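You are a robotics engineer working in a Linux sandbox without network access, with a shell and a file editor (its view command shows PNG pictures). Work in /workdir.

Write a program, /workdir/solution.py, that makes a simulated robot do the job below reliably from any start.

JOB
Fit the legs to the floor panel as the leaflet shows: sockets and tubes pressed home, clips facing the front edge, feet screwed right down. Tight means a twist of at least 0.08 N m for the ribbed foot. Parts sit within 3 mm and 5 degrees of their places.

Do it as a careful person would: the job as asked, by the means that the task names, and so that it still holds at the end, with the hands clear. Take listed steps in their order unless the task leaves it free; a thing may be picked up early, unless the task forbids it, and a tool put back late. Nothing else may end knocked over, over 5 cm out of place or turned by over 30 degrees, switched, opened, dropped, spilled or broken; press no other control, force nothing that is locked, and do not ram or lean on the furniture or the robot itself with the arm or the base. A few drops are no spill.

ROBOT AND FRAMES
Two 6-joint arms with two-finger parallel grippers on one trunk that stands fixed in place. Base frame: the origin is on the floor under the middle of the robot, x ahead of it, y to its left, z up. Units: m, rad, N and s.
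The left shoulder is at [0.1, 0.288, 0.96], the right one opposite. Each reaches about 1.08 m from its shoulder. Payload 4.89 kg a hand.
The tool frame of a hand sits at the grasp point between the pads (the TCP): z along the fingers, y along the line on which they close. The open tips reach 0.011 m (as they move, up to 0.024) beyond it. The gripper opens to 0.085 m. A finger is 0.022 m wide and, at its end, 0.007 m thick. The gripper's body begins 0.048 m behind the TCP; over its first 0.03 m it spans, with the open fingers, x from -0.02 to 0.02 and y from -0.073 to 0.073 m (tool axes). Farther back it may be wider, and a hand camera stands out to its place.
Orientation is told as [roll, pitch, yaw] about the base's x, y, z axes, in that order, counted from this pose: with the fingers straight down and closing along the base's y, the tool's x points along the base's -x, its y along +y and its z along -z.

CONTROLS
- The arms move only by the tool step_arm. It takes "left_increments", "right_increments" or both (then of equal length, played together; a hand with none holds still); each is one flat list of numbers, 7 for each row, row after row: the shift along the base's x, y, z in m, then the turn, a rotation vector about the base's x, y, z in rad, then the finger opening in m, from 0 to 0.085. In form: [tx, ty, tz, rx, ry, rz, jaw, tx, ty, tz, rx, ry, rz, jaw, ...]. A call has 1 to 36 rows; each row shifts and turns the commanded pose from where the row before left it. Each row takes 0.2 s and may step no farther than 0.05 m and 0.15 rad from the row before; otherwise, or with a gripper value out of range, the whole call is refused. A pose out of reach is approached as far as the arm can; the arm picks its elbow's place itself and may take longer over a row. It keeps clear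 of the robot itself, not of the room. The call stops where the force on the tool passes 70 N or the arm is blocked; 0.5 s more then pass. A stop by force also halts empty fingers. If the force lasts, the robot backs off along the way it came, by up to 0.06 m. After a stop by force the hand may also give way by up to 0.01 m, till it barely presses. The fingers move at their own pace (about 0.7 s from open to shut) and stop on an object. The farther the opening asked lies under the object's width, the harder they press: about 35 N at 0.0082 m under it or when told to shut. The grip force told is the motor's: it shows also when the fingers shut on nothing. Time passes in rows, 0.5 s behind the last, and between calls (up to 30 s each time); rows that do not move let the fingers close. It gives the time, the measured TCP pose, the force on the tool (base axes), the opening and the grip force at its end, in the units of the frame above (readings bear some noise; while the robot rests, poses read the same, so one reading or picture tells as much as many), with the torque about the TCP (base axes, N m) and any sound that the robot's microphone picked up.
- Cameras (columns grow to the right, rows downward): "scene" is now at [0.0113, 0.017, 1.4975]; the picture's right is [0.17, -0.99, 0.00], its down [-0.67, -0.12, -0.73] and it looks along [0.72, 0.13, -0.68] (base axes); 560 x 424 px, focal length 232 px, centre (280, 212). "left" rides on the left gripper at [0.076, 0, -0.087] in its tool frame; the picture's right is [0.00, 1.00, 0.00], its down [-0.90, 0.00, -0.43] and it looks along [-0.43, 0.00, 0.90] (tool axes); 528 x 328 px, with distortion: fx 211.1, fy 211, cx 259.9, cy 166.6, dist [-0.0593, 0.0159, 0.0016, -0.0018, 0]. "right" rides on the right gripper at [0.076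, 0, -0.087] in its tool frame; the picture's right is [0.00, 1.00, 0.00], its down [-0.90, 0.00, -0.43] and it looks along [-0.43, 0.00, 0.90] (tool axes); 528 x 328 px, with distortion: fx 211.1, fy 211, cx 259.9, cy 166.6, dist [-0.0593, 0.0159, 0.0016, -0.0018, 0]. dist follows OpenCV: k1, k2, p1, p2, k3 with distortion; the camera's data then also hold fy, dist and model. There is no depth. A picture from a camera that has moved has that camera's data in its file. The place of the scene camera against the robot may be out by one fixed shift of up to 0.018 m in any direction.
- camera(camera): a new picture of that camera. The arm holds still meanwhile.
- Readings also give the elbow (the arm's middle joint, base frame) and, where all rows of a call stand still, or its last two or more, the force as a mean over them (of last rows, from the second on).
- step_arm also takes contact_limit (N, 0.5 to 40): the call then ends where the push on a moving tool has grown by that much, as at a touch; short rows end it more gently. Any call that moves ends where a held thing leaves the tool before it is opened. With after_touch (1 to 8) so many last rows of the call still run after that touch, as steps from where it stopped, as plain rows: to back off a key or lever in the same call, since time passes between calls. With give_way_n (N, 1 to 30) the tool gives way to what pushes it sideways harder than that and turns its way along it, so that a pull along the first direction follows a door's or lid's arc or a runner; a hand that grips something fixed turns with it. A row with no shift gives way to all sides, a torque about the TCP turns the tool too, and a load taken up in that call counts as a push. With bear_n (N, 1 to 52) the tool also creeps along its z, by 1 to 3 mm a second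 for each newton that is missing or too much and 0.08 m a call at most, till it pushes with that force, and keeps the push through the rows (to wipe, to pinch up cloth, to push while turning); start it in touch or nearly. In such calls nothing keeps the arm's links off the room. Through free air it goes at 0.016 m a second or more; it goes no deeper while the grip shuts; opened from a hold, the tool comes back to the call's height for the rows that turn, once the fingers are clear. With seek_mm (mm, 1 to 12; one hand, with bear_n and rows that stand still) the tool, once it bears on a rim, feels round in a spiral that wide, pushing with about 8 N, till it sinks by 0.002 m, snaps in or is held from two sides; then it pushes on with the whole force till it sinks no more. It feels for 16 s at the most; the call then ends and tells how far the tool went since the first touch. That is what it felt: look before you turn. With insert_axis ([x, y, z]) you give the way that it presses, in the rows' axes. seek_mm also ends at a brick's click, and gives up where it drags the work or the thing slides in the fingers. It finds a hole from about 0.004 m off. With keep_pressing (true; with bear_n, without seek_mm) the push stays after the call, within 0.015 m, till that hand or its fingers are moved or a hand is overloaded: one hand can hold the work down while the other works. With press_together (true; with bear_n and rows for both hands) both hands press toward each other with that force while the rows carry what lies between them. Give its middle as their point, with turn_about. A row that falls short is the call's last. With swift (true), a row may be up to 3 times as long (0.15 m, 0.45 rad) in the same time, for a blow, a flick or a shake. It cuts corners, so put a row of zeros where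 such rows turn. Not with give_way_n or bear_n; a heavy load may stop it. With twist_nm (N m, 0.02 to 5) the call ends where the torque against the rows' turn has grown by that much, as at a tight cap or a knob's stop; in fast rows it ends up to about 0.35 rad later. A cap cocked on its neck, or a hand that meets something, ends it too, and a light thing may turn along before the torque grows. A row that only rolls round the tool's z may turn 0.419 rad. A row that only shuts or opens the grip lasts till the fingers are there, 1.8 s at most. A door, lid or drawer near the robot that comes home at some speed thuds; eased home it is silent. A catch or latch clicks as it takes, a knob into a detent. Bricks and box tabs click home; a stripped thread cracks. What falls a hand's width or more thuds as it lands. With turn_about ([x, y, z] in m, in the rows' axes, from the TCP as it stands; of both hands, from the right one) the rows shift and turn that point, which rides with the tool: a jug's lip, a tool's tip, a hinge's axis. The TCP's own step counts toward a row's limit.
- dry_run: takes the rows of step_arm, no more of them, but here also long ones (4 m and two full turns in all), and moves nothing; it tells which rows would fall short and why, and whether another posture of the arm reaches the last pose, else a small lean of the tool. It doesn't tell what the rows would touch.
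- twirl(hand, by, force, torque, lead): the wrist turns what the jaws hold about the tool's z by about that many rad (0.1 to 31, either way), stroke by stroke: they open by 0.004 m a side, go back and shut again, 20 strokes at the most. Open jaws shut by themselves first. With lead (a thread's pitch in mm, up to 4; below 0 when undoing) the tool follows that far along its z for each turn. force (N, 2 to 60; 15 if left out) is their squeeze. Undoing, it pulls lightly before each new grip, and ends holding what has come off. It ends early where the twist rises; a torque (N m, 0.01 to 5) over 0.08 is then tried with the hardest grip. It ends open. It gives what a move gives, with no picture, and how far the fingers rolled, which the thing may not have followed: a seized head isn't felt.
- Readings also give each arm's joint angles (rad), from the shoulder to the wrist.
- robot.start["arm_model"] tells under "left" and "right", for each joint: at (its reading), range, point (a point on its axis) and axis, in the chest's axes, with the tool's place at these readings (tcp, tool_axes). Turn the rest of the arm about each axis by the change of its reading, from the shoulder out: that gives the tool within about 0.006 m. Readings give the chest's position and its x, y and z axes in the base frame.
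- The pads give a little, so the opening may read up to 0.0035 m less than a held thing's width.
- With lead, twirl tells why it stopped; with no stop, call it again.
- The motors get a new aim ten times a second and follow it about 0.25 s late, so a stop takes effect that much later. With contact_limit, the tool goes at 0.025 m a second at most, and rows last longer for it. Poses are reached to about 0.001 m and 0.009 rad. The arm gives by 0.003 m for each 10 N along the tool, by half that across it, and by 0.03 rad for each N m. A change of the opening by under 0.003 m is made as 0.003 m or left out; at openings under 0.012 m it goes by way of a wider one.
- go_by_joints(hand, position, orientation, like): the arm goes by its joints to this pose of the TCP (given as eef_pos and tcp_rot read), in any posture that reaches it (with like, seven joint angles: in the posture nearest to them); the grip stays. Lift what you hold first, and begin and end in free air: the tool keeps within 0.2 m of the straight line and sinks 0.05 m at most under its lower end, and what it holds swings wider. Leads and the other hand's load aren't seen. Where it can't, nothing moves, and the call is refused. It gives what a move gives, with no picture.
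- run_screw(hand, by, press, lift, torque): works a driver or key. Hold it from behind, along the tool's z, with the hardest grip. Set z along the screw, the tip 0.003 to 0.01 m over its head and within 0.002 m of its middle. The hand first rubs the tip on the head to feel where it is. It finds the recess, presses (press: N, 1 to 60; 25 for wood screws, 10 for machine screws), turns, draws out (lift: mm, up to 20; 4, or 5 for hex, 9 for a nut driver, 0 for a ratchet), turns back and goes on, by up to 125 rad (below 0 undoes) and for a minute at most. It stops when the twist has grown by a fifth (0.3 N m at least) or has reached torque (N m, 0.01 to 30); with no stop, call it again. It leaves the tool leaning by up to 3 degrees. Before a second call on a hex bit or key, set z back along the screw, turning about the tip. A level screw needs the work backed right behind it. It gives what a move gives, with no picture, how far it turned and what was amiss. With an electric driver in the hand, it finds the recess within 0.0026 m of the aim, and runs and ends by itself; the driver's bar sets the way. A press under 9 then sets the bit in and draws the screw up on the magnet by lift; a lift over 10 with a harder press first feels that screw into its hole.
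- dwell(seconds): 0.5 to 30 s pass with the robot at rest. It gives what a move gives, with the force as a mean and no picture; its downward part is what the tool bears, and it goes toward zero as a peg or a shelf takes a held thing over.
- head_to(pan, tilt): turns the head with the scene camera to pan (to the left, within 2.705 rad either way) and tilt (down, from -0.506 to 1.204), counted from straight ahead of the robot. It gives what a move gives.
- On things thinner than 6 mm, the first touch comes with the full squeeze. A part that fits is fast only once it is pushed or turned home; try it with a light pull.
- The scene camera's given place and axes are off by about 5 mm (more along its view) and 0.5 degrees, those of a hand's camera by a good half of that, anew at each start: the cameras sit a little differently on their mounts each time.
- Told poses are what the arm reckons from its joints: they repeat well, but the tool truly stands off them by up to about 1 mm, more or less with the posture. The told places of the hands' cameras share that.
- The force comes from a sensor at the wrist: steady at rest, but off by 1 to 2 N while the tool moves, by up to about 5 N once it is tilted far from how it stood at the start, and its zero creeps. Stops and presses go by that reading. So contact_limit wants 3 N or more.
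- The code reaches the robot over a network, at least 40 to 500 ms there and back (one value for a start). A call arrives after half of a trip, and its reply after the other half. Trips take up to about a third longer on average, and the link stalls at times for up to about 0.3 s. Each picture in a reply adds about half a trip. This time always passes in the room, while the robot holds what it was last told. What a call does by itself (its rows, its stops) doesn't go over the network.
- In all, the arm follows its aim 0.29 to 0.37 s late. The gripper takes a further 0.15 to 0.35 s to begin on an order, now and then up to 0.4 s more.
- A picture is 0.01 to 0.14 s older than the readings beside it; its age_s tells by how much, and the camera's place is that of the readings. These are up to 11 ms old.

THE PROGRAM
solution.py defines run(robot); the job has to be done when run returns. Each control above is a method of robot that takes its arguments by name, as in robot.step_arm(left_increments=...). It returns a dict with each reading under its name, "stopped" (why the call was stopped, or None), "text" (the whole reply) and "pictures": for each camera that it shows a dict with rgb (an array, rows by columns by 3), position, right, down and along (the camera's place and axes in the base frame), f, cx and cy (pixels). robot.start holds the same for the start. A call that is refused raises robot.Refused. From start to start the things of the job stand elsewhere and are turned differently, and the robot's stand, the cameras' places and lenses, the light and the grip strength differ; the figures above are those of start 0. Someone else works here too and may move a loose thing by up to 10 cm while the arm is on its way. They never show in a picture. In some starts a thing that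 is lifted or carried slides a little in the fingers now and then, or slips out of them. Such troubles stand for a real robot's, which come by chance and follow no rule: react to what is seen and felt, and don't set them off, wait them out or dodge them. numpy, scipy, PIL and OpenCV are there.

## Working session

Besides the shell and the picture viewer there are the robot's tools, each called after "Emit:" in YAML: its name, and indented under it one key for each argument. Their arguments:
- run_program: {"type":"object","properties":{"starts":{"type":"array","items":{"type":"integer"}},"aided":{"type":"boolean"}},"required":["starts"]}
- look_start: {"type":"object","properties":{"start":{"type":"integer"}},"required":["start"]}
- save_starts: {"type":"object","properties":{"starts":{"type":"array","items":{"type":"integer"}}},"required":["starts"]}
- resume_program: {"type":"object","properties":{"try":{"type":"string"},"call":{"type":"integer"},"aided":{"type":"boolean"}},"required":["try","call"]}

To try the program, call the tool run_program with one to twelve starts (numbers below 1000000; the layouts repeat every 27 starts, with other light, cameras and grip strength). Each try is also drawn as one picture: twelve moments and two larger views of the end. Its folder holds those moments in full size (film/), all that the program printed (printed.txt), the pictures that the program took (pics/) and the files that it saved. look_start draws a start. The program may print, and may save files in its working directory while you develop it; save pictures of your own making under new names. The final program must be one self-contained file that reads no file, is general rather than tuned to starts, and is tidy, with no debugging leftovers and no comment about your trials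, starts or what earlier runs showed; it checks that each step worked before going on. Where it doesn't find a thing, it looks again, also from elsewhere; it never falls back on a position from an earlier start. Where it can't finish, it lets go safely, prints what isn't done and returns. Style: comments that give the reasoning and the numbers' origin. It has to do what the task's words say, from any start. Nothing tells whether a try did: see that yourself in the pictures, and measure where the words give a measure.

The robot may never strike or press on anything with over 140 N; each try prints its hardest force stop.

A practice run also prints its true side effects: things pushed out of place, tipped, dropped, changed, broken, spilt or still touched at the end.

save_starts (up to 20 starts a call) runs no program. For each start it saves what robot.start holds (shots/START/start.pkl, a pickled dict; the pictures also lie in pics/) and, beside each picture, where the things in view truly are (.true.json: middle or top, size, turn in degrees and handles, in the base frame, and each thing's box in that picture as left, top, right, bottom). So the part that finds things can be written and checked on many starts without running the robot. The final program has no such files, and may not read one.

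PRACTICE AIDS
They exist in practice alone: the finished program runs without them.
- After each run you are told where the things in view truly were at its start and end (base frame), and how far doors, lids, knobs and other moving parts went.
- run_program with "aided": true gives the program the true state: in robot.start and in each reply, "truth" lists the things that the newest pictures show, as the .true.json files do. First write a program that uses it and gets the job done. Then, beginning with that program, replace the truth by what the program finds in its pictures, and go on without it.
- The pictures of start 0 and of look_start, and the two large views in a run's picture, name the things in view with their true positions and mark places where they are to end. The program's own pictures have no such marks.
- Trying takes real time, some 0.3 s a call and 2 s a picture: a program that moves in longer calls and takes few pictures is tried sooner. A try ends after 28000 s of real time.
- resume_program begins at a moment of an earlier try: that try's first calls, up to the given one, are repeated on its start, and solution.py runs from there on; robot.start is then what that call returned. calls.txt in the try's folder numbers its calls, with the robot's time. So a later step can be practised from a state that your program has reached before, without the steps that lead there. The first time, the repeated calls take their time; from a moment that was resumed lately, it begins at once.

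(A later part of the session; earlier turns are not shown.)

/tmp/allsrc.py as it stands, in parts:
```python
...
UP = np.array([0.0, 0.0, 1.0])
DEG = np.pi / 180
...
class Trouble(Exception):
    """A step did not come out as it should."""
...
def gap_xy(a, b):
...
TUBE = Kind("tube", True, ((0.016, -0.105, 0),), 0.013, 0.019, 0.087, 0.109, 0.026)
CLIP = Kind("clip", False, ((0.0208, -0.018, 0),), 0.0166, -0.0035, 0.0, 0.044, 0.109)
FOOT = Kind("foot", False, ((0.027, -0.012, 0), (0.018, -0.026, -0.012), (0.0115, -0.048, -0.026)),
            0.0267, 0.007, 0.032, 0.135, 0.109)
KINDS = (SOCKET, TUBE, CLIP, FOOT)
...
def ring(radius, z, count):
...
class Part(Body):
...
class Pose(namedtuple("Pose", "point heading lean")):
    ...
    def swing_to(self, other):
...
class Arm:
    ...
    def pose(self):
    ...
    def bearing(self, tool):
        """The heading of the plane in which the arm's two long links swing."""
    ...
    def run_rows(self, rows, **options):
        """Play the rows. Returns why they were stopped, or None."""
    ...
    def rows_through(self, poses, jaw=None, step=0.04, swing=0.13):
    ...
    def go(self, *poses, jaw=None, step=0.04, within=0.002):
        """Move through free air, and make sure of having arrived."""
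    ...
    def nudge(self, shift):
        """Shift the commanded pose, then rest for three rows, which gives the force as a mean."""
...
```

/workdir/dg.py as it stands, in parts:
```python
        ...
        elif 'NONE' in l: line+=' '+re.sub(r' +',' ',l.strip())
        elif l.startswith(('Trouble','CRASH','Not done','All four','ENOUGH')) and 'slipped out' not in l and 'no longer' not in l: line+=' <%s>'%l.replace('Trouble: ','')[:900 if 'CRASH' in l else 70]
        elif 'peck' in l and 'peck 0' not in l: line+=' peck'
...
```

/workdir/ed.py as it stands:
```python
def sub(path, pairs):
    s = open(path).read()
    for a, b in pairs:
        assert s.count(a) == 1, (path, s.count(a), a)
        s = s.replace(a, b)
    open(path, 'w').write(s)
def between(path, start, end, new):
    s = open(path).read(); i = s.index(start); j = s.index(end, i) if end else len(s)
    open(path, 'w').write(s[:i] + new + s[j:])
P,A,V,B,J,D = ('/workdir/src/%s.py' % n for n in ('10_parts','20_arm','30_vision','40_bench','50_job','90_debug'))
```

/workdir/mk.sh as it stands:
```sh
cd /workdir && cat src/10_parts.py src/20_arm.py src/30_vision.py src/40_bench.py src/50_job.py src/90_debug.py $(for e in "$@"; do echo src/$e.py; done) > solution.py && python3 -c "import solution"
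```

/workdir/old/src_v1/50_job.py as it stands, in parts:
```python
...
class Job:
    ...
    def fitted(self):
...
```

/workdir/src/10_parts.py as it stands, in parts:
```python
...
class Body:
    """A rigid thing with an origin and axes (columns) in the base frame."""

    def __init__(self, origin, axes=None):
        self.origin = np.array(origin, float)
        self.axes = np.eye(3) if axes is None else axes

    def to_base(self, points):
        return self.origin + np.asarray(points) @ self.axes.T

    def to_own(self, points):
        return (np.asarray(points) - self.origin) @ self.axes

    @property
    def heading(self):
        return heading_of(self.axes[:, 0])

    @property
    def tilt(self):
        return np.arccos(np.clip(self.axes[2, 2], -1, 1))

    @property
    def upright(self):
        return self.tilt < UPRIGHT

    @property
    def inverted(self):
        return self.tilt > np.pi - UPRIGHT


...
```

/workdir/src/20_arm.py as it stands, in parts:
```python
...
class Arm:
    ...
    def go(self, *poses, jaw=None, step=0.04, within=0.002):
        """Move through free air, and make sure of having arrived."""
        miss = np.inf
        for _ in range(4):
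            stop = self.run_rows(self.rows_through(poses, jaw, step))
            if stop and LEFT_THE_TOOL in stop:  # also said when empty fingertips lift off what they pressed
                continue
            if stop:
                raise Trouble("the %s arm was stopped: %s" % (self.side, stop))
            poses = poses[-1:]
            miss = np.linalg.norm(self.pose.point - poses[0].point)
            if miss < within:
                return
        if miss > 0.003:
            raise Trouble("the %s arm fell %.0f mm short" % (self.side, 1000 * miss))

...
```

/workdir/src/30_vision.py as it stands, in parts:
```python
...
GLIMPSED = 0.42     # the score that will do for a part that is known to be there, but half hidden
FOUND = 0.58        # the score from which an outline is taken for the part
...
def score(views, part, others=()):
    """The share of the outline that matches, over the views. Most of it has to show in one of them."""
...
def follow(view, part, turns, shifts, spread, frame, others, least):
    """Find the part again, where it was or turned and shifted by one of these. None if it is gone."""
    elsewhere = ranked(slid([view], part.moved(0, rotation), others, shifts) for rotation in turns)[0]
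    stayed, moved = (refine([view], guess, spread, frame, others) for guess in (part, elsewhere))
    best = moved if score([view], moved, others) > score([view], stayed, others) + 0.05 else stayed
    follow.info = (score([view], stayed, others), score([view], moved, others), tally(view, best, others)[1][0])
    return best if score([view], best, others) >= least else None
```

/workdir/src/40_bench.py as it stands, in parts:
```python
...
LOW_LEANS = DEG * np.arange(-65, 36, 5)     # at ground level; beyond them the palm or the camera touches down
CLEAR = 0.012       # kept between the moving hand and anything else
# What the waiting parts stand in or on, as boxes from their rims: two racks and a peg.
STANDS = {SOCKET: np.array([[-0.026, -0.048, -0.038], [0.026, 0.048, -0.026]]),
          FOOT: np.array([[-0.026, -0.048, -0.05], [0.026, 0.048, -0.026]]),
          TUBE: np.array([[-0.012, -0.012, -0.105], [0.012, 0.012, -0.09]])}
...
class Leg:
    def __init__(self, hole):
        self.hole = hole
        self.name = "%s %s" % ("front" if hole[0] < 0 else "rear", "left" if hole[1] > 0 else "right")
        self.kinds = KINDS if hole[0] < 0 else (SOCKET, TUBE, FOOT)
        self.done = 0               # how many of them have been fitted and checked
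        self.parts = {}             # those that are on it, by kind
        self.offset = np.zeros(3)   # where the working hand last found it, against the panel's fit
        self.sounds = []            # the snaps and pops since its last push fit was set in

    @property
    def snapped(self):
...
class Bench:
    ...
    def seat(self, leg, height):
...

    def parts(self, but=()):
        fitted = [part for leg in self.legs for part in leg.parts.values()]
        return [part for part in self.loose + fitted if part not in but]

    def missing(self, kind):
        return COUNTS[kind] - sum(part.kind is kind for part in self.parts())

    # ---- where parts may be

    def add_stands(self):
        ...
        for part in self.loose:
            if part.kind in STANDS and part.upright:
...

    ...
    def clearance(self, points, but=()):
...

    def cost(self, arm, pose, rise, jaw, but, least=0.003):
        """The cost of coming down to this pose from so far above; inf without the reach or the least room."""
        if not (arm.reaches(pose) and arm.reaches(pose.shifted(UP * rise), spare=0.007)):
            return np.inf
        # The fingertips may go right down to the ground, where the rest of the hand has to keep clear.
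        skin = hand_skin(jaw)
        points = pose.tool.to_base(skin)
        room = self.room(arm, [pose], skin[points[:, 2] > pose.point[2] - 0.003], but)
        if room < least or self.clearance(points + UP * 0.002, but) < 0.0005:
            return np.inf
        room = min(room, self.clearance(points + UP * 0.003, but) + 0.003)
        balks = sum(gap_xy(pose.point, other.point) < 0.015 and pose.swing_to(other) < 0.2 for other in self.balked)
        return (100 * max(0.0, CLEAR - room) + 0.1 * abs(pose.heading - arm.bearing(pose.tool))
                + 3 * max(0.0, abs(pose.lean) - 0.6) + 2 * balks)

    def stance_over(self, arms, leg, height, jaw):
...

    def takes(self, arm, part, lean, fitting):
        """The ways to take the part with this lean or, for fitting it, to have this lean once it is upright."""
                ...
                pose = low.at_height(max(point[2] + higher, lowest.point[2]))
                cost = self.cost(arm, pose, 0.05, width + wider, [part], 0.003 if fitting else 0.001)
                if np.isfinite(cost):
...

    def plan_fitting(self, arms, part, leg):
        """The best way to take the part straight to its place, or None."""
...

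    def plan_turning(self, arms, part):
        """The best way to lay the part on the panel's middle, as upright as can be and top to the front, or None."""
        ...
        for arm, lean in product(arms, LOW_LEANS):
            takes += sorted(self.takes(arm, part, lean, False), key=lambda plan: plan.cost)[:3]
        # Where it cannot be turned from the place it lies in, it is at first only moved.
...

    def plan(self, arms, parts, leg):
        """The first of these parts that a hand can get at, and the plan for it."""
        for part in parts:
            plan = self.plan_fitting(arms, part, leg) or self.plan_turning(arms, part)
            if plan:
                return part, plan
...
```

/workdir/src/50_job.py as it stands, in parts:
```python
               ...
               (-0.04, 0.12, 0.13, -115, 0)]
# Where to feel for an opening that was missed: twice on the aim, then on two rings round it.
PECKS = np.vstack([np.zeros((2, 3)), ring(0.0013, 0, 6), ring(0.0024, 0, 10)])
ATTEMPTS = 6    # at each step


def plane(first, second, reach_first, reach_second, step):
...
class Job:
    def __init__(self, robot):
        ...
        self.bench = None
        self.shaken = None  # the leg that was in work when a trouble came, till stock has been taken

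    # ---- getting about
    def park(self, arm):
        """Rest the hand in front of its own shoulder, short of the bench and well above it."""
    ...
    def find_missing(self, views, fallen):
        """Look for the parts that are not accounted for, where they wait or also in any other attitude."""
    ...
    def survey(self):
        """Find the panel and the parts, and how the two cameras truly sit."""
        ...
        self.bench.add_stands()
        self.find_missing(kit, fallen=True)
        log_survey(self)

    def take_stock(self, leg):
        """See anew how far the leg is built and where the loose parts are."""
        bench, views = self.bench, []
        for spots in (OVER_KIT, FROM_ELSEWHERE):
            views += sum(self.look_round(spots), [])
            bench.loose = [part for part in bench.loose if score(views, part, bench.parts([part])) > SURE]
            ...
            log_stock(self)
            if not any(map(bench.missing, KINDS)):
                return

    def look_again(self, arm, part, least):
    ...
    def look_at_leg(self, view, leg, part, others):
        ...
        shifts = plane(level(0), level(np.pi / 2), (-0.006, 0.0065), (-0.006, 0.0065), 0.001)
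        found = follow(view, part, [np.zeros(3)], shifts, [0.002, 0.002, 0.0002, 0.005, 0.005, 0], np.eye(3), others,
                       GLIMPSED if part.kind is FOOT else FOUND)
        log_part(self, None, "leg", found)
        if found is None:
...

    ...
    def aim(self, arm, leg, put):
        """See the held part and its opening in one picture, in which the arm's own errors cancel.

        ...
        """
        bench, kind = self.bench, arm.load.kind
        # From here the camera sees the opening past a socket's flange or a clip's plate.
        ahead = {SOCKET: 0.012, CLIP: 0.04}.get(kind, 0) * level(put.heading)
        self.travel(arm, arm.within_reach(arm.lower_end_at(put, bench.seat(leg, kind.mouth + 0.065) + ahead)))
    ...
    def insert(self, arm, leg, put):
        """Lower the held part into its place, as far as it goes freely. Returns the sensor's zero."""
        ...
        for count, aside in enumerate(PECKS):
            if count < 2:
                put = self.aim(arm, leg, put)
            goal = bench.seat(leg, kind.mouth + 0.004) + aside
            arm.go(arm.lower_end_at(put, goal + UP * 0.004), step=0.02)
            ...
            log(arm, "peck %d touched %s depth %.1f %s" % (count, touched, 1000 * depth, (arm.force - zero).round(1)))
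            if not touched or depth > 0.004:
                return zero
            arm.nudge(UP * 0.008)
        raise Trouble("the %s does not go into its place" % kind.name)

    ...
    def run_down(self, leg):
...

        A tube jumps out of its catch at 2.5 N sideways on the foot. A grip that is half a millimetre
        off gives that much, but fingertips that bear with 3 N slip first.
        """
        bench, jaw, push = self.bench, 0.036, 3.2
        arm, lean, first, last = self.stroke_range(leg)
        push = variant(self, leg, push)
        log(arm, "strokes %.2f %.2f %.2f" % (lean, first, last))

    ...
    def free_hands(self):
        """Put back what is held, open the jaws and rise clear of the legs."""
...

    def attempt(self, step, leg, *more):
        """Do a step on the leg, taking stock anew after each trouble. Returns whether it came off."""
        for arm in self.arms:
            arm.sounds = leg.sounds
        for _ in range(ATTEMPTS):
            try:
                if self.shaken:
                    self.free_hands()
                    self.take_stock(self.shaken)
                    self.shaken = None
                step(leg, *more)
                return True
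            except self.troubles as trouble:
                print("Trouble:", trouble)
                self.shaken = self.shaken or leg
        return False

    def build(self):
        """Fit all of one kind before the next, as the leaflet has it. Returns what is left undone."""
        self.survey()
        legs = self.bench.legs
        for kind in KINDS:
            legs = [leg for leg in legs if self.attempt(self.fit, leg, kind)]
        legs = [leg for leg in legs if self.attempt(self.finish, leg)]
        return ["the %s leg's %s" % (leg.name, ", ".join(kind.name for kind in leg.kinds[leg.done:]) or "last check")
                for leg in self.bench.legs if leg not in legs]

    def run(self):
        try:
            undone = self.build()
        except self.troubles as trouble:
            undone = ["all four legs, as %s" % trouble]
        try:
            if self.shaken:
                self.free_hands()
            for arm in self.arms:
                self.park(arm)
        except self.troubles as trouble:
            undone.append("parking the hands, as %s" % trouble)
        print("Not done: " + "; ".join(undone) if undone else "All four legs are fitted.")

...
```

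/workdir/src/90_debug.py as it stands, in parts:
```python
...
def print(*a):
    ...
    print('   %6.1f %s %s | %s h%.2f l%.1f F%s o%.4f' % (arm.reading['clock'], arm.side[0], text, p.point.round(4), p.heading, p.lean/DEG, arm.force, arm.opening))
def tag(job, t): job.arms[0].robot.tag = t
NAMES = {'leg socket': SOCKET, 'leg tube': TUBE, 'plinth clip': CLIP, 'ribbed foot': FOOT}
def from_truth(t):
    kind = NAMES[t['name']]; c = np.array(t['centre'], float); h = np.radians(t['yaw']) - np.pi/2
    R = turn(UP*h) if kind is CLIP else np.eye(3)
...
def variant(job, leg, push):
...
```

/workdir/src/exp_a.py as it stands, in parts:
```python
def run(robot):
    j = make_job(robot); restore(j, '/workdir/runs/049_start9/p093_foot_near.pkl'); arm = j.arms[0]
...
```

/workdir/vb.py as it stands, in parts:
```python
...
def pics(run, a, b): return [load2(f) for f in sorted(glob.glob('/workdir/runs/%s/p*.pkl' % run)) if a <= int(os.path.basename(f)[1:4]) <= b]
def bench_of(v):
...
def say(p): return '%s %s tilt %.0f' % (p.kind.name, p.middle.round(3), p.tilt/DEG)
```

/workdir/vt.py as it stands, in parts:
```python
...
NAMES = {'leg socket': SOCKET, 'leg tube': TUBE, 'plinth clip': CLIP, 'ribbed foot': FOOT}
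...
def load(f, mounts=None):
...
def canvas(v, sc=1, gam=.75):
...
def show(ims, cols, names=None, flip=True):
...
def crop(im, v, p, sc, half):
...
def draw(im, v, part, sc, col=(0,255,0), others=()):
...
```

```bash
cd /workdir && cat > /tmp/h6.py <<'EOF'
import sys; sys.path.insert(0,'/workdir')
from vb import *
ims=[]
v=pics('051_start32',48,48)[0]; b=bench_of(v); leg=b.legs[2]; p=Part(TUBE,b.seat(leg,.109))
im=canvas(v,4); draw(im,v,p,4); ims.append(crop(im,v,p.origin,4,60))
v=pics('051_start32',49,49)[0]; im=canvas(v,2); ims.append(crop(im,v,p.origin,2,120))
show(ims,2)
EOF
./py /tmp/h6.py; grep -h " leg \[" runs/051_*/log.txt runs/049_*/log.txt runs/04[02]_*/log.txt | awk '{gsub(/[\[\]]/," "); s=($3>$4?$3:$4); k=$6; n[k]++; if (s<0.8) print}' | cut -c1-130 | head -30
```

```text
      p033 leg  0.74 0.74 0.67  tube  0.7495 0.0341 0.8788  err  -0.5 -0.9 -0.2  tilt 0.0/0
      p041 leg  0.78 0.78 1.    foot  0.8895 0.0349 0.9071  err  -0.5 -0.1  0.1  tilt 0.1/0
      p042 leg  0.79 0.78 1.    foot  0.8885 0.0346 0.9053  err  -0.5 -0.4  0.3  tilt 0.1/0
      p043 leg  0.77 0.77 1.    foot  0.8887 0.0346 0.9054  err  -1.2 -0.4 -0.6  tilt 0.1/0
      p044 leg  0.79 0.79 1.    foot  0.8889 0.0346 0.9054  err  -1.  -0.4  0.4  tilt 0.1/0
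      p052 leg  0.79 0.79 1.    foot  0.7494 0.035  0.9049  err  -0.5 -0.  -0.1  tilt 0.1/0
      p033 leg  0.75 0.75 0.67  tube  0.7502 0.0344 0.878   err   0.2 -0.6 -1.   tilt 0.0/0
      p046 leg  0.76 0.76 1.    foot  0.8895 0.035  0.9045  err  -0.4 -0.  -0.5  tilt 0.1/0
      p047 leg  0.79 0.79 1.    foot  0.8901 0.0351 0.9044  err   0.2  0.1 -0.6  tilt 0.1/0
      p052 leg  0.75 0.75 1.    foot  0.89   0.3043 0.904   err   0.1 -0.7 -1.   tilt 0.1/0
      p053 leg  0.78 0.78 1.    foot  0.8899 0.3041 0.904   err  -0.1 -0.9 -1.   tilt 0.0/0
      p048 leg  0.55 0.61 0.68  tube  0.7467 0.0371 0.8787  err  -3.3  2.1 -0.3  tilt 0.0/0
      p111 leg  0.79 0.79 0.68  tube  0.7505 0.3055 0.8787  err   0.5  0.5 -0.3  tilt 0.0/0
      p270 leg  0.17 0.24 0.62  NONE
      p041 leg  0.76 0.76 0.67  tube  0.7498 0.0347 0.8783  err   0.8  0.7 -0.7  tilt 0.0/0
      p048 leg  0.79 0.79 1.    foot  0.8889 0.0345 0.9044  err   0.1  0.5 -1.6  tilt 0.3/0
      p049 leg  0.79 0.79 1.    foot  0.8889 0.0351 0.9044  err  -1.   0.1 -0.6  tilt 0.2/0
      p052 leg  0.77 0.77 1.    foot  0.8888 0.3049 0.905   err  -1.2 -0.1 -1.   tilt 0.1/0
      p034 leg  0.75 0.75 0.67  tube  0.7502 0.0351 0.8782  err   0.2  0.1 -0.8  tilt 0.0/0
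      p045 leg  0.73 0.73 1.    foot  0.889  0.3045 0.9042  err  -1.  -0.5 -0.8  tilt 0.1/0
      p048 leg  0.73 0.71 0.71  tube  0.8918 0.0354 0.8786  err   1.7  0.4 -0.4  tilt 0.0/0
      p055 leg  0.7 0.7 1.   foot  0.8889 0.3069 0.9049  err  -0.1  0.9 -0.1  tilt 0.0/0
      p033 leg  0.77 0.77 0.67  tube  0.7503 0.0346 0.879   err   0.3 -0.3 -0.   tilt 0.0/0
      p036 leg  0.78 0.78 0.67  tube  0.7504 0.3047 0.879   err   0.4 -0.3 -0.   tilt 0.0/0
      p044 leg  0.64 0.64 1.    foot  0.8899 0.3057 0.9053  err  -0.1 -0.3  0.3  tilt 0.1/0
      p040 leg  0.77 0.77 0.66  tube  0.7503 0.0862 0.879   err   0.2  1.2 -0.   tilt 0.0/0
      p033 leg  0.77 0.77 0.69  tube  0.7501 0.0859 0.8783  err   1.1  0.9 -0.7  tilt 0.0/0
      p036 leg  0.79 0.79 0.67  tube  0.7498 0.3553 0.8783  err  -0.2  0.3 -0.7  tilt 0.0/0
      p045 leg  0.76 0.76 1.    foot  0.889  0.3554 0.9044  err  -1.   0.4 -0.6  tilt 0.1/0
      p033 leg  0.75 0.75 0.67  tube  0.7515 0.0335 0.8777  err   2.5 -1.5 -1.3  tilt 0.0/0
```

View /tmp/m.png

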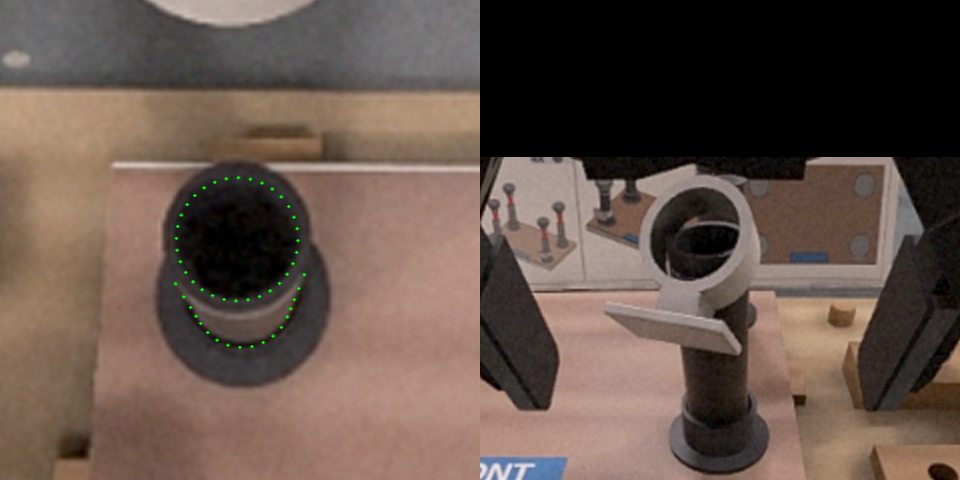

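```bash
cd /workdir && ./py - <<'EOF'
from ed import *
sub(V,[("score([view], stayed, others) + 0.05 else stayed","score([view], stayed, others) + 0.1 else stayed")])
sub(A,[("""        self.sounds = []
""","""        self.sounds = []
        self.caution = {}   # options for its moves through free air
"""),
("stop = self.run_rows(self.rows_through(poses, jaw, step))","stop = self.run_rows(self.rows_through(poses, jaw, step), **self.caution)")])
sub(J,[("""# Where to feel for an opening that was missed: twice on the aim, then on two rings round it.
PECKS = np.vstack([np.zeros((2, 3)), ring(0.0013, 0, 6), ring(0.0024, 0, 10)])
ATTEMPTS = 6    # at each step
""","""# Where to feel for an opening that was missed: twice on the aim, then on two rings round it.
PECKS = np.vstack([np.zeros((2, 3)), ring(0.0013, 0, 6), ring(0.0024, 0, 10)])
ATTEMPTS = 5    # at each step
SEARCHES = 2    # from all sides, for a part that stays out of sight
"""),
("""        self.shaken = None  # the leg that was in work when a trouble came, till stock has been taken
""","""        self.unsure = False     # whether stock has to be taken before going on
        self.vain_searches = 0
"""),
("""        self.find_missing(kit, fallen=True)
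""","""        self.find_missing(kit, fallen=True)
        self.unsure = not self.bench.complete
"""),
("""        bench, views = self.bench, []
        for spots in""","""        bench, views = self.bench, []
        built, done = dict(leg.parts), leg.done
        for spots in"""),
("""            if not any(map(bench.missing, KINDS)):
                return
""","""            if bench.complete:
                break
        self.vain_searches = 0 if bench.complete else self.vain_searches + 1
        for arm in self.arms:   # a part that is not seen may be anywhere, so go slowly and stop at a touch
            arm.caution = {} if bench.complete else {"contact_limit": 12}
        if any(bench.missing(kind) for kind in built if kind not in leg.parts):
            leg.parts, leg.done = built, done   # what is nowhere else is still there, hidden or askew
            raise Trouble("the %s leg does not look as it should" % leg.name)
"""),
("""        found = follow(view, part, [np.zeros(3)], shifts, [0.002, 0.002, 0.0002, 0.005, 0.005, 0], np.eye(3), others,
                       GLIMPSED if part.kind is FOOT else FOUND)
""","""        spread = [0.002, 0.002, 0.0002, 0.005, 0.005, 0]
        found = follow(view, part, [np.zeros(3)], shifts, spread, np.eye(3), others, GLIMPSED)
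"""),
("""            if count < 2:
                put = self.aim(arm, leg, put)
""","""            if count < 2 or depth > 0.002:  # a jam may have shifted it in the fingers
                put = self.aim(arm, leg, put)
"""),
("""        bench, kind = self.bench, arm.load.kind
        for count, aside in enumerate(PECKS):
""","""        bench, kind, depth = self.bench, arm.load.kind, 0
        for count, aside in enumerate(PECKS):
"""),
("""            if not touched or depth > 0.004:
                return zero
            arm.nudge(UP * 0.008)
""","""            # A clip slides all the way. One that stops near the tube's end has jammed, and would tip if let go.
            if not touched or depth > (0.04 if kind is CLIP else 0.004):
                return zero
            arm.nudge(UP * (max(depth, 0) + 0.008))
"""),
("""        A tube jumps out of its catch at 2.5 N sideways on the foot. A grip that is half a millimetre
        off gives that much, but fingertips that bear with 3 N slip first.
""","""        A tube jumps out of its catch at 2.5 N sideways on the foot. A grip that is half a millimetre
        off gives that much, while fingertips that bear with 2 N mostly slip first.
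"""),
("self.bench, 0.036, 3.2","self.bench, 0.036, 2.0"),
("        push = variant(self, leg, push)\n",""),
])
between(J,"    def attempt(self","def run(robot)",'''    def attempt(self, step, leg, *more):
        """Do a step on the leg, taking stock anew after each trouble."""
        for arm in self.arms:
            arm.sounds = leg.sounds
        for left in reversed(range(ATTEMPTS)):
            try:
                if self.unsure:
                    self.free_hands()
                    self.take_stock(leg)
                    self.unsure = False
                return step(leg, *more)
            except self.troubles as trouble:
                self.unsure = True
                if not left or self.vain_searches >= SEARCHES:
                    raise
                print("Trouble:", trouble)

    def build(self):
        """Fit all of one kind before the next, as the leaflet has it."""
        self.survey()
        for kind, leg in product(KINDS, self.bench.legs):
            self.attempt(self.fit, leg, kind)
        for leg in self.bench.legs:
            self.attempt(self.finish, leg)

    def undone(self):
        if self.bench is None:
            return "all four legs"
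        return "; ".join(["the %s leg's %s" % (leg.name, ", ".join(kind.name for kind in leg.kinds[leg.done:]))
                          for leg in self.bench.legs if leg.kinds[leg.done:]] + ["the last check of the clips"])

    def run(self):
        try:
            self.build()
            print("All four legs are fitted.")
        except self.troubles as trouble:
            print("Stopped, as %s. Not done: %s." % (trouble, self.undone()))
        try:
            if self.unsure:
                self.free_hands()
            for arm in self.arms:
                self.park(arm)
        except self.troubles as trouble:
            print("Not done: parking the hands, as %s." % trouble)


''')
sub(B,[("""    # ---- where parts may be
""","""    @property
    def complete(self):
        return not any(map(self.missing, KINDS))

    # ---- where parts may be
""")])
sub(D,[("""def tag(job, t): job.arms[0].robot.tag = t
""","""def tag(job, t):
    job.arms[0].robot.tag = t
    if time.process_time() > 1100: raise RuntimeError('cpu cap')
""")])
EOF
sed -i 's/All four/All four|Stopped/' lg.sh; sed -i "s/'Not done'/'Stopped','Not done'/" dg.py; sh mk.sh; python3 final.py /tmp/final_check.py
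```

```text
never used: {}
undefined: set()
1695 lines; long: []
```

Emit:
run_program:
  starts: [32,59,61,64,69,86]
  aided: true

```text
start 32: the program ran to its end; ended at 1405 s after 573 calls; force stops 0; side effects: none; picture: runs/052_start32/film.png
truly, at the start (base frame, m): plinth clip middle [0.913, 0.548, 0.766], turned -90.0 degrees; plinth clip middle [0.913, -0.208, 0.766], turned -90.0 degrees; leg socket middle [0.727, 0.432, 0.771], turned -90.0 degrees; leg tube middle [0.915, 0.41, 0.804], turned -90.0 degrees; ribbed foot middle [0.82, 0.432, 0.778], turned -90.0 degrees; leg socket middle [0.727, 0.527, 0.771], turned -90.0 degrees; leg tube middle [0.915, 0.475, 0.804], turned -90.0 degrees; ribbed foot middle [0.82, 0.527, 0.778], turned -90.0 degrees; leg socket middle [0.727, -0.092, 0.771], turned -90.0 degrees; leg tube middle [0.915, -0.07, 0.804], turned -90.0 degrees; ribbed foot middle [0.82, -0.092, 0.778], turned -90.0 degrees; leg socket middle [0.727, -0.187, 0.771], turned -90.0 degrees; leg tube middle [0.915, -0.135, 0.804], turned -90.0 degrees; ribbed foot middle [0.82, -0.187, 0.778], turned -90.0 degrees
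truly, at the end (base frame, m): plinth clip middle [0.743, 0.306, 0.81], turned -90.0 degrees; plinth clip middle [0.744, 0.035, 0.81], turned -90.0 degrees; leg socket middle [0.89, 0.306, 0.778], turned -100.0 degrees; leg tube middle [0.89, 0.306, 0.827], turned 49.0 degrees; ribbed foot middle [0.89, 0.306, 0.881], turned 67.0 degrees; leg socket middle [0.75, 0.305, 0.778], turned -108.0 degrees; leg tube middle [0.75, 0.305, 0.827], turned 91.0 degrees; ribbed foot middle [0.75, 0.305, 0.881], turned 88.0 degrees; leg socket middle [0.89, 0.036, 0.778], turned -77.0 degrees; leg tube middle [0.89, 0.036, 0.827], turned -125.0 degrees; ribbed foot middle [0.89, 0.036, 0.881], turned -83.0 degrees; leg socket middle [0.75, 0.035, 0.778], turned -76.0 degrees; leg tube middle [0.75, 0.035, 0.827], turned -83.0 degrees; ribbed foot middle [0.75, 0.035, 0.881], turned -80.0 degrees

start 59: the program ran to its end; ended at 1589 s after 580 calls; force stops 0; side effects: none; picture: runs/052_start59/film.png
truly, at the start (base frame, m): plinth clip middle [0.913, 0.548, 0.766], turned -90.0 degrees; plinth clip middle [0.913, -0.208, 0.766], turned -90.0 degrees; leg socket middle [0.727, 0.432, 0.771], turned -90.0 degrees; leg tube middle [0.915, 0.41, 0.804], turned -90.0 degrees; ribbed foot middle [0.82, 0.432, 0.778], turned -90.0 degrees; leg socket middle [0.727, 0.527, 0.771], turned -90.0 degrees; leg tube middle [0.915, 0.475, 0.804], turned -90.0 degrees; ribbed foot middle [0.82, 0.527, 0.778], turned -90.0 degrees; leg socket middle [0.727, -0.092, 0.771], turned -90.0 degrees; leg tube middle [0.915, -0.07, 0.804], turned -90.0 degrees; ribbed foot middle [0.82, -0.092, 0.778], turned -90.0 degrees; leg socket middle [0.727, -0.187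, 0.771], turned -90.0 degrees; leg tube middle [0.915, -0.135, 0.804], turned -90.0 degrees; ribbed foot middle [0.82, -0.187, 0.778], turned -90.0 degrees
truly, at the end (base frame, m): plinth clip middle [0.744, 0.305, 0.81], turned -90.0 degrees; plinth clip middle [0.743, 0.035, 0.81], turned -91.0 degrees; leg socket middle [0.89, 0.305, 0.778], turned -101.0 degrees; leg tube middle [0.89, 0.305, 0.827], turned 37.0 degrees; ribbed foot middle [0.89, 0.305, 0.881], turned 71.0 degrees; leg socket middle [0.75, 0.305, 0.778], turned -107.0 degrees; leg tube middle [0.75, 0.305, 0.827], turned -105.0 degrees; ribbed foot middle [0.75, 0.305, 0.881], turned -109.0 degrees; leg socket middle [0.89, 0.035, 0.778], turned -78.0 degrees; leg tube middle [0.889, 0.035, 0.827], turned -114.0 degrees; ribbed foot middle [0.889, 0.035, 0.881], turned -79.0 degrees; leg socket middle [0.75, 0.035, 0.778], turned -77.0 degrees; leg tube middle [0.75, 0.035, 0.827], turned -75.0 degrees; ribbed foot middle [0.75, 0.035, 0.881], turned -74.0 degrees
truly, parts that move: laser bracket slides from 0 (shut) to 160 (open) mm: -0 at the start, -0 to -0 on the way, -0 at the end

start 61: the program ran to its end; ended at 573 s after 220 calls; force stops 0; side effects: none; picture: runs/052_start61/film.png
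truly, at the start (base frame, m): plinth clip middle [0.913, 0.548, 0.766], turned -90.0 degrees; plinth clip middle [0.935, -0.225, 0.766], turned -146.0 degrees; leg socket middle [0.727, 0.432, 0.771], turned -90.0 degrees; leg tube middle [0.896, 0.38, 0.768], turned -83.0 degrees; ribbed foot middle [0.82, 0.432, 0.778], turned -90.0 degrees; leg socket middle [0.727, 0.527, 0.771], turned -90.0 degrees; leg tube middle [0.915, 0.475, 0.804], turned -90.0 degrees; ribbed foot middle [0.82, 0.527, 0.778], turned -90.0 degrees; leg socket middle [0.727, -0.092, 0.771], turned -90.0 degrees; leg tube middle [0.915, -0.07, 0.804], turned -90.0 degrees; ribbed foot middle [0.82, -0.092, 0.778], turned -90.0 degrees; leg socket middle [0.727, -0.187, 0.771], turned -90.0 degrees; leg tube middle [0.915, -0.135, 0.804], turned -90.0 degrees; ribbed foot middle [0.82, -0.187, 0.778], turned -90.0 degrees
truly, at the end (base frame, m): plinth clip middle [0.913, 0.548, 0.766], turned -90.0 degrees; plinth clip middle [0.935, -0.225, 0.766], turned -146.0 degrees; leg socket middle [0.889, 0.304, 0.778], turned -100.0 degrees; leg tube middle [0.896, 0.38, 0.768], turned -83.0 degrees; ribbed foot middle [0.82, 0.432, 0.778], turned -90.0 degrees; leg socket middle [0.749, 0.304, 0.778], turned -108.0 degrees; leg tube middle [0.915, 0.475, 0.804], turned -90.0 degrees; ribbed foot middle [0.82, 0.527, 0.778], turned -90.0 degrees; leg socket middle [0.889, 0.034, 0.778], turned -77.0 degrees; leg tube middle [0.915, -0.07, 0.804], turned -90.0 degrees; ribbed foot middle [0.82, -0.092, 0.778], turned -90.0 degrees; leg socket middle [0.749, 0.034, 0.778], turned -76.0 degrees; leg tube middle [0.915, -0.135, 0.804], turned -90.0 degrees; ribbed foot middle [0.82, -0.187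, 0.778], turned -90.0 degrees

start 64: the program ran to its end; ended at 1795 s after 728 calls; force stops 0; side effects: none; picture: runs/052_start64/film.png
truly, at the start (base frame, m): plinth clip middle [0.913, 0.548, 0.766], turned -90.0 degrees; plinth clip middle [0.913, -0.208, 0.766], turned -90.0 degrees; leg socket middle [0.727, 0.432, 0.771], turned -90.0 degrees; leg tube middle [0.915, 0.41, 0.804], turned -90.0 degrees; ribbed foot middle [0.82, 0.432, 0.778], turned -90.0 degrees; leg socket middle [0.727, 0.527, 0.771], turned -90.0 degrees; leg tube middle [0.915, 0.475, 0.804], turned -90.0 degrees; ribbed foot middle [0.82, 0.527, 0.778], turned -90.0 degrees; leg socket middle [0.727, -0.092, 0.771], turned -90.0 degrees; leg tube middle [0.915, -0.07, 0.804], turned -90.0 degrees; ribbed foot middle [0.82, -0.092, 0.778], turned -90.0 degrees; leg socket middle [0.727, -0.187, 0.771], turned -90.0 degrees; leg tube middle [0.915, -0.135, 0.804], turned -90.0 degrees; ribbed foot middle [0.82, -0.187, 0.778], turned -90.0 degrees
truly, at the end (base frame, m): plinth clip middle [0.743, 0.306, 0.81], turned -90.0 degrees; plinth clip middle [0.742, 0.036, 0.81], turned -92.0 degrees; leg socket middle [0.889, 0.306, 0.778], turned -100.0 degrees; leg tube middle [0.889, 0.306, 0.827], turned -132.0 degrees; ribbed foot middle [0.889, 0.306, 0.881], turned -103.0 degrees; leg socket middle [0.749, 0.306, 0.778], turned -107.0 degrees; leg tube middle [0.749, 0.306, 0.827], turned -104.0 degrees; ribbed foot middle [0.749, 0.306, 0.881], turned -108.0 degrees; leg socket middle [0.889, 0.036, 0.778], turned -77.0 degrees; leg tube middle [0.889, 0.036, 0.827], turned -116.0 degrees; ribbed foot middle [0.889, 0.036, 0.881], turned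 -82.0 degrees; leg socket middle [0.749, 0.036, 0.778], turned -76.0 degrees; leg tube middle [0.749, 0.036, 0.827], turned 177.0 degrees; ribbed foot middle [0.749, 0.036, 0.881], turned 174.0 degrees

start 69: the program ran to its end; ended at 1543 s after 576 calls; force stops 0; side effects: none; picture: runs/052_start69/film.png
truly, at the start (base frame, m): plinth clip middle [0.913, 0.598, 0.766], turned -90.0 degrees; plinth clip middle [0.913, -0.158, 0.766], turned -90.0 degrees; leg socket middle [0.727, 0.482, 0.771], turned -90.0 degrees; leg tube middle [0.915, 0.46, 0.804], turned -90.0 degrees; ribbed foot middle [0.82, 0.482, 0.778], turned -90.0 degrees; leg socket middle [0.727, 0.577, 0.771], turned -90.0 degrees; leg tube middle [0.915, 0.525, 0.804], turned -90.0 degrees; ribbed foot middle [0.82, 0.577, 0.778], turned -90.0 degrees; leg socket middle [0.727, -0.042, 0.771], turned -90.0 degrees; leg tube middle [0.915, -0.02, 0.804], turned -90.0 degrees; ribbed foot middle [0.82, -0.042, 0.778], turned -90.0 degrees; leg socket middle [0.727, -0.137, 0.771], turned -90.0 degrees; leg tube middle [0.915, -0.085, 0.804], turned -90.0 degrees; ribbed foot middle [0.82, -0.137, 0.778], turned -90.0 degrees; unit floor panel middle [0.82, 0.22, 0.761], turned -90.0 degrees; leg kit board middle [0.815, 0.22, 0.758], turned -90.0 degrees
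truly, at the end (base frame, m): plinth clip middle [0.744, 0.357, 0.81], turned -91.0 degrees; plinth clip middle [0.743, 0.086, 0.81], turned -88.0 degrees; leg socket middle [0.891, 0.356, 0.778], turned -100.0 degrees; leg tube middle [0.891, 0.356, 0.827], turned -17.0 degrees; ribbed foot middle [0.891, 0.356, 0.881], turned 2.0 degrees; leg socket middle [0.751, 0.356, 0.778], turned -109.0 degrees; leg tube middle [0.751, 0.356, 0.827], turned -133.0 degrees; ribbed foot middle [0.751, 0.356, 0.881], turned -136.0 degrees; leg socket middle [0.89, 0.086, 0.778], turned -78.0 degrees; leg tube middle [0.89, 0.086, 0.827], turned -76.0 degrees; ribbed foot middle [0.89, 0.086, 0.881], turned -82.0 degrees; leg socket middle [0.75, 0.086, 0.778], turned -78.0 degrees; leg tube middle [0.75, 0.086, 0.827], turned -82.0 degrees; ribbed foot middle [0.75, 0.086, 0.881], turned -83.0 degrees

start 86: the program ran to its end; ended at 1493 s after 556 calls; force stops 0; side effects: none; picture: runs/052_start86/film.png
truly, at the start (base frame, m): plinth clip middle [0.913, 0.548, 0.766], turned -90.0 degrees; plinth clip middle [0.913, -0.208, 0.766], turned -90.0 degrees; leg socket middle [0.727, 0.432, 0.771], turned -90.0 degrees; leg tube middle [0.915, 0.41, 0.804], turned -90.0 degrees; ribbed foot middle [0.82, 0.432, 0.778], turned -90.0 degrees; leg socket middle [0.727, 0.527, 0.771], turned -90.0 degrees; leg tube middle [0.915, 0.475, 0.804], turned -90.0 degrees; ribbed foot middle [0.82, 0.527, 0.778], turned -90.0 degrees; leg socket middle [0.727, -0.092, 0.771], turned -90.0 degrees; leg tube middle [0.915, -0.07, 0.804], turned -90.0 degrees; ribbed foot middle [0.82, -0.092, 0.778], turned -90.0 degrees; leg socket middle [0.727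, -0.187, 0.771], turned -90.0 degrees; leg tube middle [0.915, -0.135, 0.804], turned -90.0 degrees; ribbed foot middle [0.82, -0.187, 0.778], turned -90.0 degrees; unit floor panel middle [0.82, 0.17, 0.761], turned -90.0 degrees; leg kit board middle [0.815, 0.17, 0.758], turned -90.0 degrees
truly, at the end (base frame, m): plinth clip middle [0.744, 0.305, 0.81], turned -89.0 degrees; plinth clip middle [0.744, 0.035, 0.81], turned -89.0 degrees; leg socket middle [0.89, 0.305, 0.778], turned -101.0 degrees; leg tube middle [0.89, 0.306, 0.827], turned -119.0 degrees; ribbed foot middle [0.89, 0.306, 0.881], turned -101.0 degrees; leg socket middle [0.75, 0.305, 0.778], turned -108.0 degrees; leg tube middle [0.75, 0.305, 0.827], turned 171.0 degrees; ribbed foot middle [0.75, 0.305, 0.881], turned 170.0 degrees; leg socket middle [0.891, 0.035, 0.778], turned -82.0 degrees; leg tube middle [0.891, 0.036, 0.827], turned -125.0 degrees; ribbed foot middle [0.891, 0.036, 0.881], turned -82.0 degrees; leg socket middle [0.751, 0.035, 0.778], turned -76.0 degrees; leg tube middle [0.751, 0.035, 0.827], turned -76.0 degrees; ribbed foot middle [0.751, 0.035, 0.881], turned -74.0 degrees
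```

```bash
cd /workdir; for s in 32 59 61 64 69 86; do echo == $s; grep -E "Trouble|STOCK|PLAN|All four|Stopped|Not done|^cpu|loose tube|CRASH" runs/052_start$s/log.txt | cut -c1-170; done; sh lg.sh 052 150 | grep -E "^ \|" | cut -c1-330
```

```text
== 32
   STOCK p015 missing [] [0.95 0.92 0.92 0.87 0.93 0.91 0.91 0.9  0.97 0.96 0.96 0.94 0.97 0.97] cpu 24
All four legs are fitted.
cpu 36.400023923
== 59
   STOCK p015 missing [] [0.93 0.92 0.9  0.84 0.95 0.92 0.92 0.9  0.97 0.96 0.95 0.94 0.97 0.97] cpu 23
Trouble: the clip is no longer where it was
   STOCK p039 missing [] [0.98] cpu 244
All four legs are fitted.
cpu 252.026729747
== 61
   STOCK p015 missing [] [0.96 0.91 0.88 0.86 0.94 0.92 0.91 0.91 0.96 0.96 0.93 0.26 0.95 0.94 0.76] cpu 58
      loose tube [0.895 0.379 0.768] err [-1.2 -0.7 -0.4] tilt 89.9/90
   PLAN left cost 4.1 jaw 0.038 take [0.895 0.379 0.773] h8 l30 put [0.822 0.174 0.822] h62 l-60 laid 0 cpu 61
Trouble: the hand met something on the way down to the tube
   STOCK p030 missing [] [0.78] cpu 87
      loose tube [0.895 0.379 0.768] err [-1.3 -0.7 -0.5] tilt 89.5/90
   PLAN left cost 6.1 jaw 0.038 take [0.895 0.379 0.773] h8 l30 put [0.822 0.174 0.822] h62 l-60 laid 0 cpu 87
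Trouble: the hand met something on the way down to the tube
   STOCK p037 missing [] [] cpu 88
      loose tube [0.895 0.38  0.767] err [-1.1 -0.3 -0.6] tilt 89.5/90
   PLAN left cost 8.1 jaw 0.038 take [0.895 0.38  0.772] h8 l30 put [0.822 0.174 0.822] h62 l-60 laid 0 cpu 89
Trouble: the hand met something on the way down to the tube
   STOCK p044 missing [] [] cpu 90
      loose tube [0.895 0.38  0.767] err [-1.  -0.4 -0.7] tilt 89.5/90
   PLAN left cost 10.1 jaw 0.038 take [0.895 0.38  0.772] h7 l30 put [0.822 0.174 0.822] h62 l-60 laid 0 cpu 90
Trouble: the hand met something on the way down to the tube
   STOCK p051 missing [] [0.75] cpu 122
      loose tube [0.895 0.379 0.768] err [-1.4 -0.7 -0.4] tilt 89.7/90
   PLAN left cost 12.1 jaw 0.038 take [0.895 0.379 0.773] h8 l30 put [0.822 0.174 0.822] h62 l-60 laid 0 cpu 123
Stopped, as the hand met something on the way down to the tube. Not done: the rear right leg's tube, foot; the rear left leg's tube, foot; the front right leg's tube, cli
cpu 123.464744936
== 64
   STOCK p015 missing [] [0.93 0.92 0.88 0.81 0.93 0.92 0.9  0.89 0.95 0.95 0.91 0.9  0.95 0.91] cpu 22
All four legs are fitted.
cpu 37.651570075
== 69
   STOCK p015 missing [] [0.95 0.89 0.86 0.75 0.93 0.92 0.9  0.9  0.92 0.93 0.9  0.88 0.94 0.91] cpu 24
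Trouble: the clip slipped out of the fingers
   STOCK p042 missing [] [0.94] cpu 285
All four legs are fitted.
cpu 292.661591322
== 86
   STOCK p015 missing [] [0.95 0.91 0.89 0.82 0.93 0.92 0.91 0.88 0.95 0.94 0.92 0.9  0.96 0.92] cpu 24
Trouble: the clip slipped out of the fingers
   STOCK p041 missing [] [0.96] cpu 241
All four legs are fitted.
cpu 246.807808385
 | ......PS........(17:0.39 T)..P.SP....[side]S(10:0.75 T) | ......(9:0.46 T)..P.SPS..P..[side]SP(11:0.00 F)[side]S(1:0.38 T)
 | PS.............(14:0.33 T).P.S..P.S.P..[side]S(7:0.78 T) | ......(1:0.36 T)........(7:0.37 T)
 | ........PS...........PS(3:0.01 F)..PS....P(8:0.03 F)[side]SP(3:-0.01 F)[side]SP(1:-0.01 F)[side]SP(0:0 F)[side]S(4:0.60 T)......P.S.(1:0.50 T) | .P.SPS.P.....[side]S(4:0.44 T)........PS(17:0.00 F).(1:0.36 T)
 | P.S..P.S..P.S.....(20:0.50 T).PSP.SP......[side]S(10:0.55 T) | ...PS.PS..(3:0.48 T).P.SP.....[side]SP(18:0.00 F)[side]S(1:0.45 T)
 | ......PS........(14:0.52 T)...P.S....(9:0.54 T) | .......(9:0.74 T).P.SP.S.P....[side]S(3:0.42 T)
```

```bash
cd /workdir && ./py - <<'EOF'
from ed import *
sub(B,[("""        if room < least or self.clearance(points + UP * 0.002, but) < 0.0005:
            return np.inf
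        room = min(room, self.clearance(points + UP * 0.003, but) + 0.003)
        balks = sum(gap_xy(pose.point, other.point) < 0.015 and pose.swing_to(other) < 0.2 for other in self.balked)
        return (100 * max(0.0, CLEAR - room) + 0.1 * abs(pose.heading - arm.bearing(pose.tool))
                + 3 * max(0.0, abs(pose.lean) - 0.6) + 2 * balks)
""","""        if min(room, self.clearance(points + UP * (least + 0.0015), but)) < least:
            return np.inf
        room = min(room, self.clearance(points + UP * 0.003, but) + 0.003)
        return (100 * max(0.0, CLEAR - room) + 0.1 * abs(pose.heading - arm.bearing(pose.tool))
                + 3 * max(0.0, abs(pose.lean) - 0.6))
"""),
("""    def cost(self, arm, pose, rise, jaw, but, least=0.003):
""","""    def cost(self, arm, pose, rise, jaw, but, least=ROOMY):
"""),
("""            return np.inf
        # The fingertips may go""","""            return np.inf
        if any(gap_xy(pose.point, other.point) < 0.015 and pose.swing_to(other) < 0.2 for other in self.balked):
            return np.inf
        # The fingertips may go"""),
("""CLEAR = 0.012       # kept between the moving hand and anything else
""","""CLEAR = 0.012       # kept between the moving hand and anything else
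ROOMY = 0.003       # the room that a grip needs to be sure: twice the error of seeing a part and reaching it
CRAMPED = 0.001     # and the room with which it is still worth a try
"""),
("    def takes(self, arm, part, lean, fitting):","    def takes(self, arm, part, lean, fitting, least=ROOMY):"),
("[part], 0.003 if fitting else 0.001)","[part], least)"),
("    def plan_turning(self, arms, part):","    def plan_turning(self, arms, part, least):"),
("self.takes(arm, part, lean, False)","self.takes(arm, part, lean, False, least)"),
("""            plan = self.plan_fitting(arms, part, leg) or self.plan_turning(arms, part)
""","""            plan = (self.plan_fitting(arms, part, leg) or self.plan_turning(arms, part, ROOMY)
                    or self.plan_turning(arms, part, CRAMPED))
""")])
EOF
cat > /tmp/h7.py <<'EOF'
import sys,time; sys.path.insert(0,'/workdir')
from vb import *
import json
class R: start = pickle.load(open('/workdir/shots/0/start.pkl','rb'))
arms=[Arm(R,'left'),Arm(R,'right')]
f = lambda q: '%s h%.0f l%.0f' % (q.point.round(3), q.heading/DEG, q.lean/DEG)
for run,n in (('052_start61',23),('052_start61',30),('052_start61',44),('051_start34',23),('046_start17',60),('049_start9',86),('049_start14',64)):
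    v=pics(run,n,n)[0]; b=bench_of(v); p=[q for q in b.loose if not q.upright][0]
    leg=[l for l in b.legs if p.kind in l.kinds and p.kind not in l.parts][0]
    for k in range(3):
        try: _,P=b.plan(arms,[p],leg)
        except Trouble as e: print(run,e); break
        print(run,say(p),P.arm.side,'%.1f jaw %.3f'%(P.cost,P.jaw),f(P.take),'->',f(P.put),P.laid and round(P.laid.tilt/DEG)); b.balked.append(P.take)
odd={}
for d in sorted(glob.glob('/workdir/shots/*')):
    for j in glob.glob(d+'/**/*.true.json',recursive=True):
        J=json.load(open(j)); J=J if isinstance(J,list) else [x for v in J.values() if isinstance(v,list) for x in v]
        for t in J:
            if isinstance(t,dict) and t.get('name') in NAMES and t.get('tilt',0)>3: odd[int(d.split('/')[-1])%27,t['name']]=(t['centre'],t['tilt'])
print(odd, len(glob.glob('/workdir/shots/*')))
EOF
./py /tmp/h7.py
```

```text
052_start61 tube [0.895 0.379 0.768] tilt 90 left 0.7 jaw 0.038 [0.941 0.386 0.772] h8 l20 -> [0.866 0.171 0.791] h2 l20 90
052_start61 tube [0.895 0.379 0.768] tilt 90 left 0.6 jaw 0.040 [0.941 0.386 0.77 ] h8 l35 -> [0.866 0.171 0.788] h2 l35 90
052_start61 no hand can get at the tube where it lies
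052_start61 tube [0.895 0.38  0.767] tilt 90 left 0.7 jaw 0.038 [0.941 0.386 0.772] h7 l25 -> [0.866 0.171 0.791] h2 l25 90
052_start61 tube [0.895 0.38  0.767] tilt 90 left 0.8 jaw 0.038 [0.941 0.386 0.772] h7 l10 -> [0.866 0.171 0.791] h2 l10 90
052_start61 no hand can get at the tube where it lies
052_start61 tube [0.895 0.38  0.767] tilt 90 left 0.4 jaw 0.040 [0.941 0.386 0.769] h7 l25 -> [0.866 0.171 0.787] h2 l25 90
052_start61 tube [0.895 0.38  0.767] tilt 90 left 0.7 jaw 0.038 [0.941 0.386 0.772] h7 l5 -> [0.866 0.171 0.791] h2 l5 90
052_start61 no hand can get at the tube where it lies
051_start34 tube [0.895 0.38  0.768] tilt 90 left 0.4 jaw 0.040 [0.941 0.386 0.77 ] h8 l25 -> [0.866 0.172 0.788] h2 l25 90
051_start34 tube [0.895 0.38  0.768] tilt 90 left 0.7 jaw 0.038 [0.941 0.386 0.773] h8 l5 -> [0.866 0.172 0.791] h2 l5 90
051_start34 no hand can get at the tube where it lies
046_start17 tube [0.819 0.22  0.787] tilt 90 left 2.2 jaw 0.052 [0.824 0.229 0.789] h65 l35 -> [0.82  0.222 0.813] h65 l-55 0
046_start17 tube [0.819 0.22  0.787] tilt 90 left 2.2 jaw 0.052 [0.815 0.21  0.789] h-115 l-55 -> [0.818 0.22  0.834] h-15 l35 0
046_start17 tube [0.819 0.22  0.787] tilt 90 left 2.2 jaw 0.052 [0.834 0.25  0.789] h65 l35 -> [0.82  0.222 0.79 ] h65 l-55 0
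049_start9 foot [0.873 0.515 0.771] tilt 64 left 0.6 jaw 0.060 [0.874 0.5   0.784] h94 l0 -> [0.803 0.219 0.803] h5 l3 67
049_start9 foot [0.873 0.515 0.771] tilt 64 left 0.8 jaw 0.060 [0.874 0.5   0.784] h94 l-15 -> [0.803 0.219 0.803] h5 l-12 67
049_start9 foot [0.873 0.515 0.771] tilt 64 left 1.0 jaw 0.060 [0.874 0.5   0.784] h-86 l0 -> [0.805 0.214 0.803] h-155 l-3 67
049_start14 no hand can get at the clip where it lies
{(7, 'leg tube'): ([0.896, 0.38, 0.768], 90)} 29
```

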